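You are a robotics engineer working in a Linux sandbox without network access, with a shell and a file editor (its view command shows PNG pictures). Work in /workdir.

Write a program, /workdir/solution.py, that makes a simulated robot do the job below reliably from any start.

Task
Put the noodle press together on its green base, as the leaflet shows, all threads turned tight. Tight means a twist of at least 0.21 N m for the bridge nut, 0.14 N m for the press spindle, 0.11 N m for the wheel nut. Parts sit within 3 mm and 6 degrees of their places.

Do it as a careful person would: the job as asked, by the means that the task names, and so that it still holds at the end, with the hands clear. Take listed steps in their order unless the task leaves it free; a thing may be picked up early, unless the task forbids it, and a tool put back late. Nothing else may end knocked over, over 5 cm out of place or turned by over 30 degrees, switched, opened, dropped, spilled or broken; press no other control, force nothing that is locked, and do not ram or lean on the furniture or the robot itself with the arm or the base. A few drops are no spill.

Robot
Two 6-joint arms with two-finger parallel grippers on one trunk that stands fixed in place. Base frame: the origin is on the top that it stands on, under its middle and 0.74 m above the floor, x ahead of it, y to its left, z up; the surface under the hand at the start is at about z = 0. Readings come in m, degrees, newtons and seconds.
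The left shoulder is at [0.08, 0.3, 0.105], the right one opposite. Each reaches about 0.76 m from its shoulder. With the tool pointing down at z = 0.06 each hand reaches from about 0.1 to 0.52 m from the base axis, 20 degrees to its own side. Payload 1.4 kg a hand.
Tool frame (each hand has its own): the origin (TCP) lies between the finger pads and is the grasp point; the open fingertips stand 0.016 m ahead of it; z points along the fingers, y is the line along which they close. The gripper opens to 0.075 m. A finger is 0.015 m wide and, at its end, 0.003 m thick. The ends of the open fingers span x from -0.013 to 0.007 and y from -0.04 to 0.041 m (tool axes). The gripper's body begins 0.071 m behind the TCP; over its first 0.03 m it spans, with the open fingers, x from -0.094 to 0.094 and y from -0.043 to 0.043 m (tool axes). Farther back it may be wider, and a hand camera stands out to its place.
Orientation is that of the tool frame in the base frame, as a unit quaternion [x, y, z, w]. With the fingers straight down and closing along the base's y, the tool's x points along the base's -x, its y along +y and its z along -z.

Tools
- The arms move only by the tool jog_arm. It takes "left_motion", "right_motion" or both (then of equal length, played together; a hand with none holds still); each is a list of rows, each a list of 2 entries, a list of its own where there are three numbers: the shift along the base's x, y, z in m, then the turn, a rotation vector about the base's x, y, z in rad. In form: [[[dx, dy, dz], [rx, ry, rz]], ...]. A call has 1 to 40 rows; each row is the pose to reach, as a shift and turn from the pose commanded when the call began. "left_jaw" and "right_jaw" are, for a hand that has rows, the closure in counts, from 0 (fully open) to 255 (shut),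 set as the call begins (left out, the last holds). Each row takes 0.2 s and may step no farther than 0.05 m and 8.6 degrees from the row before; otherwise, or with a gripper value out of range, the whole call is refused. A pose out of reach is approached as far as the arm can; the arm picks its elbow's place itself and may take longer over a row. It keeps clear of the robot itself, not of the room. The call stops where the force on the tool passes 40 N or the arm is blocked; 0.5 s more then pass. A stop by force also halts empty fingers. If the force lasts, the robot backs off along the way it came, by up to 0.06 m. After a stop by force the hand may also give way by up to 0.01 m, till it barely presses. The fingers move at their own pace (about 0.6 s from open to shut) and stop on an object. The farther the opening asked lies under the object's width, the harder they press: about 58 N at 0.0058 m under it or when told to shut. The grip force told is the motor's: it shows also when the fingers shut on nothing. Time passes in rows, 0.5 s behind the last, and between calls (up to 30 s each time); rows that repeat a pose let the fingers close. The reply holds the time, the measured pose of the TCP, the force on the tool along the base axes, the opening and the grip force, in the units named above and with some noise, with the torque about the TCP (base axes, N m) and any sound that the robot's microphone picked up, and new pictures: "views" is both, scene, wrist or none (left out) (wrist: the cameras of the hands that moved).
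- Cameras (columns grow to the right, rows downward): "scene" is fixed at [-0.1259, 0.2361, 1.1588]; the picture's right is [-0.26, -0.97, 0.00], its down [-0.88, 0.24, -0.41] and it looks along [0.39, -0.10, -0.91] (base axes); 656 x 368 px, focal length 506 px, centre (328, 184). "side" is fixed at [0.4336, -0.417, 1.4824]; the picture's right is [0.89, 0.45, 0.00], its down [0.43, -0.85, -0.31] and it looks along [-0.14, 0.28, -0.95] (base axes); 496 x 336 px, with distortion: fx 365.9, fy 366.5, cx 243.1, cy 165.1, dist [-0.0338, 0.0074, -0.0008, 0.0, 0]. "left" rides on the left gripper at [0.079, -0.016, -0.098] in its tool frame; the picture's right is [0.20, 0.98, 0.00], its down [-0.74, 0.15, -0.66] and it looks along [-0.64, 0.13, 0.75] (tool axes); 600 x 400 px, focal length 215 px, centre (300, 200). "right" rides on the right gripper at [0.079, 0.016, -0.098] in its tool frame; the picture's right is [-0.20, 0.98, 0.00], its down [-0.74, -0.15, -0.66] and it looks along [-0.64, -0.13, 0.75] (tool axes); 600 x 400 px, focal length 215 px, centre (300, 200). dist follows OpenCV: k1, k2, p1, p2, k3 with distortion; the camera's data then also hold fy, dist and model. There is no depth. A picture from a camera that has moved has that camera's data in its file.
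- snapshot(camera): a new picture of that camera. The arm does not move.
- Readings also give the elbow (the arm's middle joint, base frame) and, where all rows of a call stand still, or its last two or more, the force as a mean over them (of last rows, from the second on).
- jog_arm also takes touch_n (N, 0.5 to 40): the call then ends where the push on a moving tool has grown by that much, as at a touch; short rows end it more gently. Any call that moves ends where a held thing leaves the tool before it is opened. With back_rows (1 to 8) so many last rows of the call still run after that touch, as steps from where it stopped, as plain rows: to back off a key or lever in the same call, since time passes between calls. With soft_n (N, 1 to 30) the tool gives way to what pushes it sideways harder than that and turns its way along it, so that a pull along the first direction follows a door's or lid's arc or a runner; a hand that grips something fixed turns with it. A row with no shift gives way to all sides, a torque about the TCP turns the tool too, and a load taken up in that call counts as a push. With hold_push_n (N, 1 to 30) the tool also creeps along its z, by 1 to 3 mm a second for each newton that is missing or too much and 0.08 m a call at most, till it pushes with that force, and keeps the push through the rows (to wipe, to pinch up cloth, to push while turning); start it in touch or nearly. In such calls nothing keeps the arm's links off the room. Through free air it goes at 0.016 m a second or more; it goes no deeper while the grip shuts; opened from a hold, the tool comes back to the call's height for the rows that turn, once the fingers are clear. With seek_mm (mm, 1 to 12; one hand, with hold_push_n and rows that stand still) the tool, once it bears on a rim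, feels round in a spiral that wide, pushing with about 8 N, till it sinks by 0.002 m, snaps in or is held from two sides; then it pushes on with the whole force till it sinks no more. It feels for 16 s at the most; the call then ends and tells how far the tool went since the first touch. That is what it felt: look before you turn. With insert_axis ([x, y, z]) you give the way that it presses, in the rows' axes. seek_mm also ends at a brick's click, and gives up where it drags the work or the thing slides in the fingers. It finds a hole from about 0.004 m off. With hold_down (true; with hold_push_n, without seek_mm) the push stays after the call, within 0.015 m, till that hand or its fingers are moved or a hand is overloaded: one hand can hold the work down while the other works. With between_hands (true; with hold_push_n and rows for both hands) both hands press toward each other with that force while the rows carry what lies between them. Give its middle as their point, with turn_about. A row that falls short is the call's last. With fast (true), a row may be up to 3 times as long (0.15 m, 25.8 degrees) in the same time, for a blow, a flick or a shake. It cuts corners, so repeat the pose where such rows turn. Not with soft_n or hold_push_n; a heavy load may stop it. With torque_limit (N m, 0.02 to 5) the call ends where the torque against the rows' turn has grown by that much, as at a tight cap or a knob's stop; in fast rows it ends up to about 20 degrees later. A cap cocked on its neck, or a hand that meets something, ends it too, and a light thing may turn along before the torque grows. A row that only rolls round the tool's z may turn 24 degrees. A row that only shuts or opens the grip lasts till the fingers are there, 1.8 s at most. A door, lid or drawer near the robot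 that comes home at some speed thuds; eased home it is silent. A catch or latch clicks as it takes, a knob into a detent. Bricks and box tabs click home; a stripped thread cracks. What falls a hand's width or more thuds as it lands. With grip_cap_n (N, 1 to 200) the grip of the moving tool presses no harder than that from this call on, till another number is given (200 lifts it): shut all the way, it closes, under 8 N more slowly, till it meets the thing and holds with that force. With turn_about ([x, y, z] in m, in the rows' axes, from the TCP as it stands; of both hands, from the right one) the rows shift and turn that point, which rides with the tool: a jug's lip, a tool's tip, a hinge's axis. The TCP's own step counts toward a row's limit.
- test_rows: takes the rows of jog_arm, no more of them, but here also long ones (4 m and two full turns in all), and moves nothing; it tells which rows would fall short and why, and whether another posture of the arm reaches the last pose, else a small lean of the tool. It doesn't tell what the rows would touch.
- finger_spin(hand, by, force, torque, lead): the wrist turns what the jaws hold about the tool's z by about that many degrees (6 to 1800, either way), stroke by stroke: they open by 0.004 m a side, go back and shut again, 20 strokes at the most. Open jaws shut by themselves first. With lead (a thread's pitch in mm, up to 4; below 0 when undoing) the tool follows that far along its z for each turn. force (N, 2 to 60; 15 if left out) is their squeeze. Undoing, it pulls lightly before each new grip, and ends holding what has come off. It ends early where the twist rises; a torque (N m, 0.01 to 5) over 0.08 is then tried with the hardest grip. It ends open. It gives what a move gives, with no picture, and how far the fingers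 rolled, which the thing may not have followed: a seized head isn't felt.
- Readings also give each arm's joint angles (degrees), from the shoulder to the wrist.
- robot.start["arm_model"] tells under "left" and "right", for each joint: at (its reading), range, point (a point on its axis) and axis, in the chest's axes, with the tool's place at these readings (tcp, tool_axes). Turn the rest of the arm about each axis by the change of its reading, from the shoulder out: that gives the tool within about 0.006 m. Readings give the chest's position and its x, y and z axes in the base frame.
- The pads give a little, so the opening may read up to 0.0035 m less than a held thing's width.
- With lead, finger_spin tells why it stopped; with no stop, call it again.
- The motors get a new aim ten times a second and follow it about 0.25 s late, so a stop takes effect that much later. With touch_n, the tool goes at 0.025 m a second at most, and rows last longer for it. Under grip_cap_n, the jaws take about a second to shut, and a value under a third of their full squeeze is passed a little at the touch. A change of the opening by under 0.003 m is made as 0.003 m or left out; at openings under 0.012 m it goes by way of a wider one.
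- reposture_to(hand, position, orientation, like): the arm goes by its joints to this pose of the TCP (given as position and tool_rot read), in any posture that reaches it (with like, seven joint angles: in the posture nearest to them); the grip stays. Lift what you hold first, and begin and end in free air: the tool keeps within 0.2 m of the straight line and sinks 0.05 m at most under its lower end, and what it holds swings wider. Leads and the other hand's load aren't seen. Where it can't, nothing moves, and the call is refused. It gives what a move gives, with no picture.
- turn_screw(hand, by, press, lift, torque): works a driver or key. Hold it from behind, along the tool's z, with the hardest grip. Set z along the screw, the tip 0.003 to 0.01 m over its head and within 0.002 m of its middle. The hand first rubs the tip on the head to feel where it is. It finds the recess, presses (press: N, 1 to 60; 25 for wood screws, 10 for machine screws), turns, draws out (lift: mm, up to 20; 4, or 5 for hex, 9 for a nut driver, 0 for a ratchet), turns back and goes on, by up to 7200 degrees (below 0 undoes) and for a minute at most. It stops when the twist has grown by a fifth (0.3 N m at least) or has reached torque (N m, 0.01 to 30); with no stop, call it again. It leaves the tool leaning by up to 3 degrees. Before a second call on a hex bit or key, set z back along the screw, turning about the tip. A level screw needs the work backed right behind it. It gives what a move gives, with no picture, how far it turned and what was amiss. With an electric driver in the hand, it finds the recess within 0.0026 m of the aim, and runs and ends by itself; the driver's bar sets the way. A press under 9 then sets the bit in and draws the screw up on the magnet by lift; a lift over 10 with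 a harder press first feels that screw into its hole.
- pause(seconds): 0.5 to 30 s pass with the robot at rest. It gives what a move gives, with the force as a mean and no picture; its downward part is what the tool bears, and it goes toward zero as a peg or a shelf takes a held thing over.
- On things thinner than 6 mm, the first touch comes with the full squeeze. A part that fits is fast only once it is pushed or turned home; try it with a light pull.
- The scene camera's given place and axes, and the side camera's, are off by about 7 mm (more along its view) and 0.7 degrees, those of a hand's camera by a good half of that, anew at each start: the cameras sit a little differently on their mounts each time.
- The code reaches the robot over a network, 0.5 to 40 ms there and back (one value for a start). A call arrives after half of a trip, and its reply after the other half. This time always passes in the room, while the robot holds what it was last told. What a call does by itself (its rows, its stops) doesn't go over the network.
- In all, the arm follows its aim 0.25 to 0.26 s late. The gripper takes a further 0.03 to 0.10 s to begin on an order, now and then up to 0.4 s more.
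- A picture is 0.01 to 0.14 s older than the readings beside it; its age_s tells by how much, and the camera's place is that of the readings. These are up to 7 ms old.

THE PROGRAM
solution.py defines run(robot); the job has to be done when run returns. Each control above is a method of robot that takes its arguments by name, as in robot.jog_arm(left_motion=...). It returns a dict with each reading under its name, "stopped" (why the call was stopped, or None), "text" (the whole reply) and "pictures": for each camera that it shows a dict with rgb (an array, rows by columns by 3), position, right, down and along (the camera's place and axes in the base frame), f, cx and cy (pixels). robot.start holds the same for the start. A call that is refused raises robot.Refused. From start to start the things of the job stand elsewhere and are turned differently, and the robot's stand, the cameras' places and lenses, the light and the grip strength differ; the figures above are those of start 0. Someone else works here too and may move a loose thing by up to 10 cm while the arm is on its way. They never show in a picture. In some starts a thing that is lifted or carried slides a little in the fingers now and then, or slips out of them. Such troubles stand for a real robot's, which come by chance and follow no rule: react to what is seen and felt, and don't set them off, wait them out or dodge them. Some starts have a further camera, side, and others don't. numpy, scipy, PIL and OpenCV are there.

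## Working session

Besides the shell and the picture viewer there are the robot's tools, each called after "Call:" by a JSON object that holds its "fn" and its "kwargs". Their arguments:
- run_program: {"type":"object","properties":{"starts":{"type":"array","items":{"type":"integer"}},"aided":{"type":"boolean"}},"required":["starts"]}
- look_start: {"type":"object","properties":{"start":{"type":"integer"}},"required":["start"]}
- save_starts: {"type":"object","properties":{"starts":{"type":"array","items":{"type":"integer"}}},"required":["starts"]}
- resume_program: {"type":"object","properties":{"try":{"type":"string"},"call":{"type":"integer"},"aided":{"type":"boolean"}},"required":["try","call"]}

Start 0 reads:
time: 0.0
left_position: [0.3985, 0.2965, 0.1281]
left_tool_rot: [0.001, 1.0, -0.002, -0.002]
left_force: [0.0, 0.0, -0.3]
left_torque: [-0.05, 0.03, 0.06]
left_gripper_width: 0.075
left_finger_force: 0.1
left_joint angles: [0.4, 25.2, 0.0, 73.0, 82.0, 89.8, 0.4]
left_elbow: [0.1919, 0.299, 0.3439]
right_position: [0.394, -0.2967, 0.1267]
right_tool_rot: [0.0, 1.0, 0.003, -0.015]
right_force: [-0.2, 0.5, 0.4]
right_torque: [0.01, 0.01, 0.02]
right_gripper_width: 0.075
right_finger_force: 0.0
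right_joint angles: [0.4, 25.6, 0.0, 73.1, 83.1, 89.7, 0.4]
right_elbow: [0.194, -0.299, 0.343]
chest position: [0.0001, -0.0002, 0.105]
chest axes: [[1.0, 0.0, 0.0], [0.0, 1.0, 0.0], [0.0, 0.0, 1.0]]
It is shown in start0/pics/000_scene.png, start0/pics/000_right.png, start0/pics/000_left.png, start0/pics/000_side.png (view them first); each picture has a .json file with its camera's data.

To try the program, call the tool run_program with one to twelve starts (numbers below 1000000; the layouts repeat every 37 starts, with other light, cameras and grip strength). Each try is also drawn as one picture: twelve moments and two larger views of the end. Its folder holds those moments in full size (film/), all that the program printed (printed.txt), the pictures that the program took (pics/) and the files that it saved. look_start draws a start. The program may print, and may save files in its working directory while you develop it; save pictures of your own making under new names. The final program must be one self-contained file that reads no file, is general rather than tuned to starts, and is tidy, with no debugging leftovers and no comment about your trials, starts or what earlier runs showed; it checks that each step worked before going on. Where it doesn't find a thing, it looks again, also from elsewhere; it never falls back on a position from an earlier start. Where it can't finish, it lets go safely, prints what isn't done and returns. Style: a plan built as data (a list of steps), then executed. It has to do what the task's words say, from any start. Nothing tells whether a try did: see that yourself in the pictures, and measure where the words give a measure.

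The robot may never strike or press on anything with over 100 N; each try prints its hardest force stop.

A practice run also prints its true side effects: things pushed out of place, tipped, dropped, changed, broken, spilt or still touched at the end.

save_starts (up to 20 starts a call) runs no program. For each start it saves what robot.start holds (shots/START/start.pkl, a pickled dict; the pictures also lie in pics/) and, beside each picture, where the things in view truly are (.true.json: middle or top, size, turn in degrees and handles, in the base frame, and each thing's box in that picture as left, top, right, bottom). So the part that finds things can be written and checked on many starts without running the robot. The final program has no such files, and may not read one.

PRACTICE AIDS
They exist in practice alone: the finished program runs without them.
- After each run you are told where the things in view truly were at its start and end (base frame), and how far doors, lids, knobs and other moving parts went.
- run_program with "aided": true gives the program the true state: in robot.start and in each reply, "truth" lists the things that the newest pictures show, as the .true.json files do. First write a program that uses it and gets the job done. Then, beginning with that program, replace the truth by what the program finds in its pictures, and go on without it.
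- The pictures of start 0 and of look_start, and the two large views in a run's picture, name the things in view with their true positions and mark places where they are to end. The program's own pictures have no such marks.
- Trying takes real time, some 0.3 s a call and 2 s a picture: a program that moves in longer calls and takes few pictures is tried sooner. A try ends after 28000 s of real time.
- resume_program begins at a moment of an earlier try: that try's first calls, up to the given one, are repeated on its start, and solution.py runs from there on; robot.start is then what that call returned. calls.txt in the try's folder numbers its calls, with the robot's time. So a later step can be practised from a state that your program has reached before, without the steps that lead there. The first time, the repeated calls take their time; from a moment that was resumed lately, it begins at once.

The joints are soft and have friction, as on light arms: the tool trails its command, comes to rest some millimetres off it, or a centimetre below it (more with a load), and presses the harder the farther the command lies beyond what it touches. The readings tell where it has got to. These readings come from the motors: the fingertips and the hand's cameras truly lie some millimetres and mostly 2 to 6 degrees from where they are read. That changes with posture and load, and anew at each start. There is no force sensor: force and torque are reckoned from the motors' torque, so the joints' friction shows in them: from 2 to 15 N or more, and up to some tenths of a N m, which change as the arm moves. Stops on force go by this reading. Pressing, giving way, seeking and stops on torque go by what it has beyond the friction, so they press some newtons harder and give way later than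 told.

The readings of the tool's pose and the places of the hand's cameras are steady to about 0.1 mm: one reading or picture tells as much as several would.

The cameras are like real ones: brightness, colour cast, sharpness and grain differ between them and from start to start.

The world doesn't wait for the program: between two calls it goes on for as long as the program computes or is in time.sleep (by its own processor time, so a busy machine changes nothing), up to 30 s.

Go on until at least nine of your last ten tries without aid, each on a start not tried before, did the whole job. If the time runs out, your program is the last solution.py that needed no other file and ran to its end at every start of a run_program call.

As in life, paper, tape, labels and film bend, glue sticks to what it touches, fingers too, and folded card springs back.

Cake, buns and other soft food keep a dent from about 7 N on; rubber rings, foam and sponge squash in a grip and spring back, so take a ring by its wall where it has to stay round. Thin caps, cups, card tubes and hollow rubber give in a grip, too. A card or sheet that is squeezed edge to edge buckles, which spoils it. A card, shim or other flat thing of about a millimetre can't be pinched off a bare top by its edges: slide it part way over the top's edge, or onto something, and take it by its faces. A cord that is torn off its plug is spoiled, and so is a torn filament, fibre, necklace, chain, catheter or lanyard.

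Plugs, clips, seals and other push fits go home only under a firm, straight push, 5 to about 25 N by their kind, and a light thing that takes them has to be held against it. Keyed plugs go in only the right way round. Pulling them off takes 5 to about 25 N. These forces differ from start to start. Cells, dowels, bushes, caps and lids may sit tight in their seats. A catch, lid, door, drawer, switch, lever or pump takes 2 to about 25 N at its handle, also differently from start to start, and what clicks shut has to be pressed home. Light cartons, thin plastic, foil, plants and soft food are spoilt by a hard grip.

```bash
cd /workdir; ls -laR . | head -60; cat start0/pics/*.json; nproc; free -g; python3 -c "import cv2, scipy, numpy, sys; print(cv2.__version__, scipy.__version__, numpy.__version__, sys.version)"
```

```text
.:
total 16
drwxr-xr-x  4 agent agent 4096 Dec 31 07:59 .
drwxr-xr-x 22 root  root  4096 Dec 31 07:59 ..
drwxr-xr-x  2 agent agent 4096 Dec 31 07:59 pics
drwxr-xr-x  3 agent agent 4096 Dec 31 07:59 start0

./pics:
total 8
drwxr-xr-x 2 agent agent 4096 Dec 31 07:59 .
drwxr-xr-x 4 agent agent 4096 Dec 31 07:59 ..

./start0:
total 12
drwxr-xr-x 3 agent agent 4096 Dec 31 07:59 .
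drwxr-xr-x 4 agent agent 4096 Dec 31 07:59 ..
drwxr-xr-x 2 agent agent 4096 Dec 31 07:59 pics

./start0/pics:
total 1392
drwxr-xr-x 2 agent agent   4096 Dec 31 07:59 .
drwxr-xr-x 3 agent agent   4096 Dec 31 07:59 ..
-rw-r--r-- 1 agent agent    195 Jan  1  1970 000_left.json
-rw-r--r-- 1 agent agent 366408 Jan  1  1970 000_left.png
-rw-r--r-- 1 agent agent    201 Jan  1  1970 000_right.json
-rw-r--r-- 1 agent agent 363007 Jan  1  1970 000_right.png
-rw-r--r-- 1 agent agent    199 Jan  1  1970 000_scene.json
-rw-r--r-- 1 agent agent 369363 Jan  1  1970 000_scene.png
-rw-r--r-- 1 agent agent    270 Jan  1  1970 000_side.json
-rw-r--r-- 1 agent agent 292889 Jan  1  1970 000_side.png
{"position": [0.3201, 0.281, 0.225], "right": [-0.2005, 0.9796, -0.0041], "down": [0.7411, 0.1544, 0.6535], "along": [0.6407, 0.1281, -0.757], "f": 214.9, "cx": 300.0, "cy": 200.0, "age_s": 0.03}{"position": [0.3187, -0.2806, 0.2278], "right": [0.2045, 0.9789, -0.0023], "down": [0.7576, -0.1567, 0.6336], "along": [0.6199, -0.1313, -0.7737], "f": 214.9, "cx": 300.0, "cy": 200.0, "age_s": 0.017}{"position": [-0.1259, 0.2361, 1.1588], "right": [-0.2572, -0.9664, 0.0], "down": [-0.8835, 0.2352, -0.405], "along": [0.3914, -0.1042, -0.9143], "f": 505.5, "cx": 328.0, "cy": 184.0, "age_s": 0.068}{"position": [0.4336, -0.417, 1.4824], "right": [0.8937, 0.4486, 0.0], "down": [0.426, -0.8487, -0.3134], "along": [-0.1406, 0.2801, -0.9496], "f": 365.9, "cx": 243.1, "cy": 165.1, "fy": 366.5, "dist": [-0.0338, 0.0074, -0.0008, 0.0, 0], "model": "radial", "age_s": 0.1}2
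               total        used        free      shared  buff/cache   available
Mem:               3           0           3           0           0           3
Swap:              0           0           0
4.12.0 1.16.1 2.3.5 3.13.15 (main, Aug  5 2026, 12:25:43) [GCC 15.3.0]
```

View /workdir/start0/pics/000_scene.png

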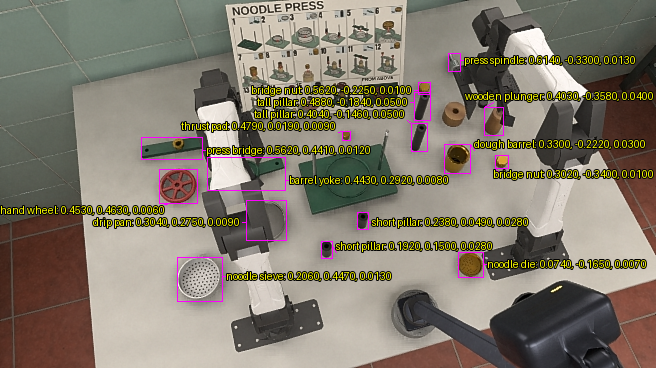

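View /workdir/start0/pics/000_right.png

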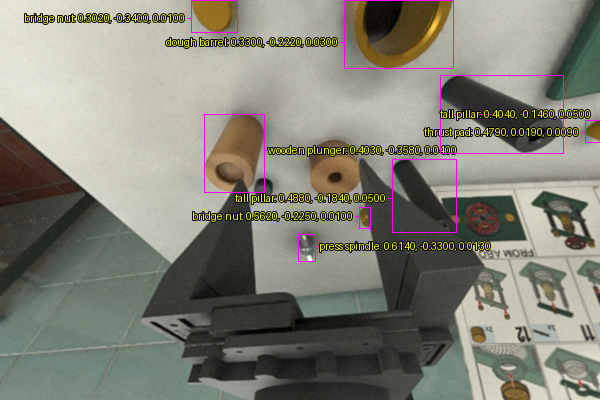

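View /workdir/start0/pics/000_left.png

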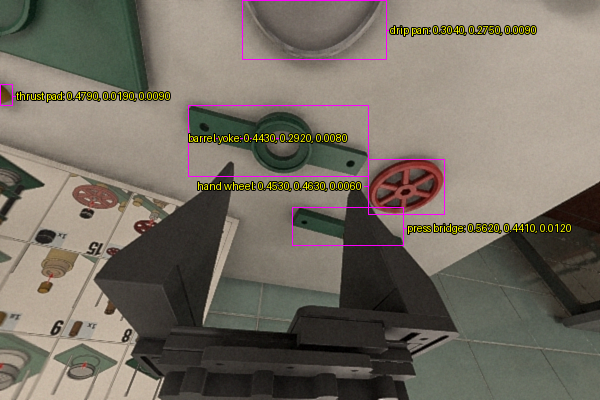

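View /workdir/start0/pics/000_side.png

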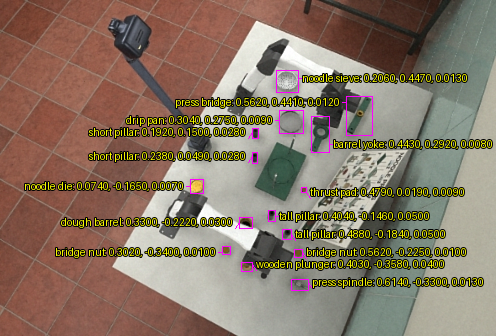

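Call:
{"fn": "save_starts", "kwargs": {"starts": [0,1,2,3,4,5,6,7,8,9,10,11,12,13,14,15,16,17,18,19]}}

```text
shots/0: start.pkl, pics/000_scene.true.json, pics/000_right.true.json, pics/000_left.true.json, pics/000_side.true.json
shots/1: start.pkl, pics/000_scene.true.json, pics/000_right.true.json, pics/000_left.true.json, pics/000_side.true.json
shots/2: start.pkl, pics/000_scene.true.json, pics/000_right.true.json, pics/000_left.true.json, pics/000_side.true.json
shots/3: start.pkl, pics/000_scene.true.json, pics/000_right.true.json, pics/000_left.true.json, pics/000_side.true.json
shots/4: start.pkl, pics/000_scene.true.json, pics/000_right.true.json, pics/000_left.true.json, pics/000_side.true.json
shots/5: start.pkl, pics/000_scene.true.json, pics/000_right.true.json, pics/000_left.true.json, pics/000_side.true.json
shots/6: start.pkl, pics/000_scene.true.json, pics/000_right.true.json, pics/000_left.true.json, pics/000_side.true.json
shots/7: start.pkl, pics/000_scene.true.json, pics/000_right.true.json, pics/000_left.true.json, pics/000_side.true.json
shots/8: start.pkl, pics/000_scene.true.json, pics/000_right.true.json, pics/000_left.true.json, pics/000_side.true.json
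shots/9: start.pkl, pics/000_scene.true.json, pics/000_right.true.json, pics/000_left.true.json, pics/000_side.true.json
shots/10: start.pkl, pics/000_scene.true.json, pics/000_right.true.json, pics/000_left.true.json, pics/000_side.true.json
shots/11: start.pkl, pics/000_scene.true.json, pics/000_right.true.json, pics/000_left.true.json, pics/000_side.true.json
shots/12: start.pkl, pics/000_scene.true.json, pics/000_right.true.json, pics/000_left.true.json, pics/000_side.true.json
shots/13: start.pkl, pics/000_scene.true.json, pics/000_right.true.json, pics/000_left.true.json, pics/000_side.true.json
shots/14: start.pkl, pics/000_scene.true.json, pics/000_right.true.json, pics/000_left.true.json, pics/000_side.true.json
shots/15: start.pkl, pics/000_scene.true.json, pics/000_right.true.json, pics/000_left.true.json, pics/000_side.true.json
shots/16: start.pkl, pics/000_scene.true.json, pics/000_right.true.json, pics/000_left.true.json, pics/000_side.true.json
shots/17: start.pkl, pics/000_scene.true.json, pics/000_right.true.json, pics/000_left.true.json, pics/000_side.true.json
shots/18: start.pkl, pics/000_scene.true.json, pics/000_right.true.json, pics/000_left.true.json, pics/000_side.true.json
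shots/19: start.pkl, pics/000_scene.true.json, pics/000_right.true.json, pics/000_left.true.json, pics/000_side.true.json
```

```bash
cd /workdir; ls -R shots | head -40; cat shots/0/pics/*scene.true.json
```

```text
shots:
0
1
10
11
12
13
14
15
16
17
18
19
2
3
4
5
6
7
8
9

shots/0:
pics
start.pkl

shots/0/pics:
000_left.json
000_left.png
000_left.true.json
000_right.json
000_right.png
000_right.true.json
000_scene.json
000_scene.png
000_scene.true.json
000_side.json
000_side.png
000_side.true.json

{"time_s": 0.0, "things": [{"name": "drip pan", "centre": [0.304, 0.275, 0.009], "size": [0.104, 0.104, 0.017], "yaw": 25.0, "tilt": 0, "foot_top_z": [0.0, 0.017], "box": [246, 200, 286, 240]}, {"name": "noodle sieve", "centre": [0.206, 0.447, 0.013], "size": [0.096, 0.096, 0.026], "yaw": -155.0, "tilt": 0, "foot_top_z": [0.0, 0.026], "box": [177, 257, 222, 301]}, {"name": "barrel yoke", "centre": [0.443, 0.292, 0.008], "size": [0.194, 0.067, 0.016], "yaw": -87.0, "tilt": 0, "foot_top_z": [0.0, 0.016], "box": [207, 157, 285, 190]}, {"name": "noodle die", "centre": [0.074, -0.165, 0.007], "size": [0.055, 0.055, 0.014], "yaw": -35.0, "tilt": 0, "foot_top_z": [0.0, 0.014], "box": [458, 252, 483, 277]}, {"name": "dough barrel", "centre": [0.33, -0.222, 0.03], "size": [0.055, 0.052, 0.06], "yaw": 107.0, "tilt": 0, "foot_top_z": [0.0, 0.06], "box": [444, 144, 470, 173]}, {"name": "wooden plunger", "centre": [0.403, -0.358, 0.04], "size": [0.041, 0.041, 0.079], "yaw": -112.0, "tilt": 0, "foot_top_z": [0.0, 0.079], "box": [484, 107, 503, 135]}, {"name": "thrust pad", "centre": [0.479, 0.019, 0.009], "size": [0.02, 0.02, 0.018], "yaw": -75.0, "tilt": 0, "foot_top_z": [0.0, 0.018], "box": [342, 131, 350, 140]}, {"name": "press bridge", "centre": [0.562, 0.441, 0.012], "size": [0.194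, 0.03, 0.024], "yaw": 86.0, "tilt": 0, "foot_top_z": [0.0, 0.024], "box": [141, 137, 202, 159]}, {"name": "short pillar", "centre": [0.238, 0.049, 0.028], "size": [0.024, 0.023, 0.055], "yaw": 26.0, "tilt": 0, "foot_top_z": [0.0, 0.055], "box": [357, 212, 368, 229]}, {"name": "tall pillar", "centre": [0.404, -0.146, 0.05], "size": [0.024, 0.023, 0.1], "yaw": -67.0, "tilt": 0, "foot_top_z": [0.0, 0.1], "box": [411, 123, 427, 151]}, {"name": "short pillar", "centre": [0.192, 0.15, 0.028], "size": [0.024, 0.023, 0.055], "yaw": -34.0, "tilt": 0, "foot_top_z": [0.0, 0.055], "box": [321, 241, 332, 258]}, {"name": "tall pillar", "centre": [0.488, -0.184, 0.05], "size": [0.024, 0.023, 0.1], "yaw": -98.0, "tilt": 0, "foot_top_z": [0.0, 0.1], "box": [414, 92, 430, 120]}, {"name": "hand wheel", "centre": [0.453, 0.463, 0.006], "size": [0.092, 0.088, 0.012], "yaw": -85.0, "tilt": 0, "foot_top_z": [0.0, 0.012], "box": [159, 169, 197, 203]}, {"name": "bridge nut", "centre": [0.562, -0.225, 0.01], "size": [0.028, 0.028, 0.02], "yaw": 114.0, "tilt": 0, "foot_top_z": [0.0, 0.02], "box": [418, 82, 430, 94]}, {"name": "bridge nut", "centre": [0.302, -0.34, 0.01], "size": [0.028, 0.028, 0.02], "yaw": -99.0, "tilt": 0, "foot_top_z": [0.0, 0.02], "box": [495, 155, 508, 168]}, {"name": "press spindle", "centre": [0.614, -0.33, 0.013], "size": [0.026, 0.026, 0.071], "yaw": -3.0, "tilt": 90, "foot_top_z": [0.0, 0.026], "box": [448, 53, 460, 71]}]}
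```

```bash
cd /workdir; python3 -c "
import pickle, pprint
d=pickle.load(open('shots/0/start.pkl','rb'))
for k,v in d.items():
    if k=='pictures':
        for c,p in v.items(): print(c,{a:(b if a!='rgb' else b.shape) for a,b in p.items()})
    else: print(k, ':', v)
"; pip list 2>/dev/null; which gcc g++ cc clang
```

```text
stopped : None
text : time: 0.0
left_position: [0.3985, 0.2965, 0.1281]
left_tool_rot: [0.001, 1.0, -0.002, -0.002]
left_force: [0.0, 0.0, -0.3]
left_torque: [-0.05, 0.03, 0.06]
left_gripper_width: 0.075
left_finger_force: 0.1
left_joint angles: [0.4, 25.2, 0.0, 73.0, 82.0, 89.8, 0.4]
left_elbow: [0.1919, 0.299, 0.3439]
right_position: [0.394, -0.2967, 0.1267]
right_tool_rot: [0.0, 1.0, 0.003, -0.015]
right_force: [-0.2, 0.5, 0.4]
right_torque: [0.01, 0.01, 0.02]
right_gripper_width: 0.075
right_finger_force: 0.0
right_joint angles: [0.4, 25.6, 0.0, 73.1, 83.1, 89.7, 0.4]
right_elbow: [0.194, -0.299, 0.343]
chest position: [0.0001, -0.0002, 0.105]
chest axes: [[1.0, 0.0, 0.0], [0.0, 1.0, 0.0], [0.0, 0.0, 1.0]]
time : 0.0
left_position : [0.3985, 0.2965, 0.1281]
left_tool_rot : [0.001, 1.0, -0.002, -0.002]
left_force : [0.0, 0.0, -0.3]
left_torque : [-0.05, 0.03, 0.06]
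left_gripper_width : 0.075
left_finger_force : 0.1
left_joint angles : [0.4, 25.2, 0.0, 73.0, 82.0, 89.8, 0.4]
left_elbow : [0.1919, 0.299, 0.3439]
right_position : [0.394, -0.2967, 0.1267]
right_tool_rot : [0.0, 1.0, 0.003, -0.015]
right_force : [-0.2, 0.5, 0.4]
right_torque : [0.01, 0.01, 0.02]
right_gripper_width : 0.075
right_finger_force : 0.0
right_joint angles : [0.4, 25.6, 0.0, 73.1, 83.1, 89.7, 0.4]
right_elbow : [0.194, -0.299, 0.343]
chest position : [0.0001, -0.0002, 0.105]
chest axes : [[1.0, 0.0, 0.0], [0.0, 1.0, 0.0], [0.0, 0.0, 1.0]]
scene {'position': array([-0.1259,  0.2361,  1.1588]), 'right': array([-0.2572, -0.9664,  0.    ]), 'down': array([-0.8835,  0.2352, -0.405 ]), 'along': array([ 0.3914, -0.1042, -0.9143]), 'f': 505.5, 'cx': 328.0, 'cy': 184.0, 'age_s': 0.068, 'rgb': (368, 656, 3)}
right {'position': array([ 0.3187, -0.2806,  0.2278]), 'right': array([ 0.2045,  0.9789, -0.0023]), 'down': array([ 0.7576, -0.1567,  0.6336]), 'along': array([ 0.6199, -0.1313, -0.7737]), 'f': 214.9, 'cx': 300.0, 'cy': 200.0, 'age_s': 0.017, 'rgb': (400, 600, 3)}
left {'position': array([0.3201, 0.281 , 0.225 ]), 'right': array([-0.2005,  0.9796, -0.0041]), 'down': array([0.7411, 0.1544, 0.6535]), 'along': array([ 0.6407,  0.1281, -0.757 ]), 'f': 214.9, 'cx': 300.0, 'cy': 200.0, 'age_s': 0.03, 'rgb': (400, 600, 3)}
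side {'position': array([ 0.4336, -0.417 ,  1.4824]), 'right': array([0.8937, 0.4486, 0.    ]), 'down': array([ 0.426 , -0.8487, -0.3134]), 'along': array([-0.1406,  0.2801, -0.9496]), 'f': 365.9, 'cx': 243.1, 'cy': 165.1, 'fy': 366.5, 'dist': array([-0.0338,  0.0074, -0.0008,  0.    ,  0.    ]), 'model': 'radial', 'age_s': 0.1, 'rgb': (336, 496, 3)}
arm_model : {'left': {'at': [0.42, 25.21, 0.0, 73.01, 82.01, 89.76, 0.35], 'range': [[-148.0, 173.0], [-88.0, 118.0], [0.0, 0.0], [2.0, 175.0], [-88.0, 88.0], [2.0, 178.0], [-118.0, 118.0]], 'point': [[0.06, 0.3, -0.0409], [0.08, 0.2998, 0.0], [0.08, 0.2998, 0.0], [0.1924, 0.299, 0.2389], [0.4435, 0.2972, 0.2632], [0.4827, 0.2969, 0.1891], [0.4431, 0.297, 0.1539]], 'axis': [[0.0, 0.0, -1.0], [0.0073, 1.0, 0.0], [0.0, 0.0, 0.0], [0.0073, 1.0, 0.0], [0.0073, 1.0, 0.0], [1.0, -0.0073, -0.0039], [0.004, 0.0041, 1.0]], 'slides': [False, False, False, False, False, False, False], 'tcp': [0.3985, 0.2966, 0.0231], 'tool_axes': [[-1.0, 0.0012, 0.004], [0.0012, 1.0, -0.0041], [-0.004, -0.0041, -1.0]]}, 'right': {'at': [0.41, 25.61, 0.0, 73.06, 83.07, 89.72, 0.42], 'range': [[-148.0, 173.0], [-88.0, 118.0], [0.0, 0.0], [2.0, 175.0], [-88.0, 88.0], [2.0, 178.0], [-118.0, 118.0]], 'point': [[0.06, -0.3, -0.0409], [0.08, -0.2998, 0.0], [0.08, -0.2998, 0.0], [0.1941, -0.299, 0.2381], [0.4454, -0.2972, 0.2605], [0.4826, -0.297, 0.1853], [0.442, -0.2971, 0.1512]], 'axis': [[0.0, 0.0, 1.0], [-0.0072, 1.0, 0.0], [0.0, 0.0, 0.0], [-0.0072, 1.0, 0.0], [-0.0072, 1.0, 0.0], [-0.9995, -0.0072, 0.0303], [-0.0303, 0.0046, -0.9995]], 'slides': [False, False, False, False, False, False, False], 'tcp': [0.3941, -0.2965, 0.0216], 'tool_axes': [[-0.9995, 0.0001, 0.0303], [0.0003, 1.0, 0.0046], [-0.0303, 0.0046, -0.9995]]}}which: no gcc in (/usr/local/sbin:/usr/local/bin:/usr/sbin:/usr/bin:/sbin:/bin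)
which: no g++ in (/usr/local/sbin:/usr/local/bin:/usr/sbin:/usr/bin:/sbin:/bin)
which: no cc in (/usr/local/sbin:/usr/local/bin:/usr/sbin:/usr/bin:/sbin:/bin)
which: no clang in (/usr/local/sbin:/usr/local/bin:/usr/sbin:/usr/bin:/sbin:/bin)
```

Call:
{"fn": "save_starts", "kwargs": {"starts": [20,21,22,23,24,25,26,27,28,29,30,31,32,33,34,35,36]}}

```text
shots/20: start.pkl, pics/000_scene.true.json, pics/000_right.true.json, pics/000_left.true.json, pics/000_side.true.json
shots/21: start.pkl, pics/000_scene.true.json, pics/000_right.true.json, pics/000_left.true.json, pics/000_side.true.json
shots/22: start.pkl, pics/000_scene.true.json, pics/000_right.true.json, pics/000_left.true.json, pics/000_side.true.json
shots/23: start.pkl, pics/000_scene.true.json, pics/000_right.true.json, pics/000_left.true.json, pics/000_side.true.json
shots/24: start.pkl, pics/000_scene.true.json, pics/000_right.true.json, pics/000_left.true.json, pics/000_side.true.json
shots/25: start.pkl, pics/000_scene.true.json, pics/000_right.true.json, pics/000_left.true.json, pics/000_side.true.json
shots/26: start.pkl, pics/000_scene.true.json, pics/000_right.true.json, pics/000_left.true.json, pics/000_side.true.json
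shots/27: start.pkl, pics/000_scene.true.json, pics/000_right.true.json, pics/000_left.true.json, pics/000_side.true.json
shots/28: start.pkl, pics/000_scene.true.json, pics/000_right.true.json, pics/000_left.true.json, pics/000_side.true.json
shots/29: start.pkl, pics/000_scene.true.json, pics/000_right.true.json, pics/000_left.true.json, pics/000_side.true.json
shots/30: start.pkl, pics/000_scene.true.json, pics/000_right.true.json, pics/000_left.true.json, pics/000_side.true.json
shots/31: start.pkl, pics/000_scene.true.json, pics/000_right.true.json, pics/000_left.true.json, pics/000_side.true.json
shots/32: start.pkl, pics/000_scene.true.json, pics/000_right.true.json, pics/000_left.true.json, pics/000_side.true.json
shots/33: start.pkl, pics/000_scene.true.json, pics/000_right.true.json, pics/000_left.true.json, pics/000_side.true.json
shots/34: start.pkl, pics/000_scene.true.json, pics/000_right.true.json, pics/000_left.true.json, pics/000_side.true.json
shots/35: start.pkl, pics/000_scene.true.json, pics/000_right.true.json, pics/000_left.true.json, pics/000_side.true.json
shots/36: start.pkl, pics/000_scene.true.json, pics/000_right.true.json, pics/000_left.true.json, pics/000_side.true.json
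```

```bash
cd /workdir; mkdir -p v; python3 -c "
import cv2, numpy as np
ims=[cv2.imread(f'shots/{i}/pics/000_scene.png') for i in range(9)]
print([i.shape for i in ims])
ims=[cv2.resize(i,(656,368)) for i in ims]
cv2.imwrite('v/a.png',np.vstack([np.hstack(ims[i*3:i*3+3]) for i in range(3)]))
cv2.imwrite('v/b.png',cv2.resize(ims[0],None,fx=3,fy=3,interpolation=cv2.INTER_CUBIC))
"
```

```text
[(368, 656, 3), (368, 656, 3), (368, 656, 3), (368, 656, 3), (368, 656, 3), (368, 656, 3), (368, 656, 3), (368, 656, 3), (368, 656, 3)]
```

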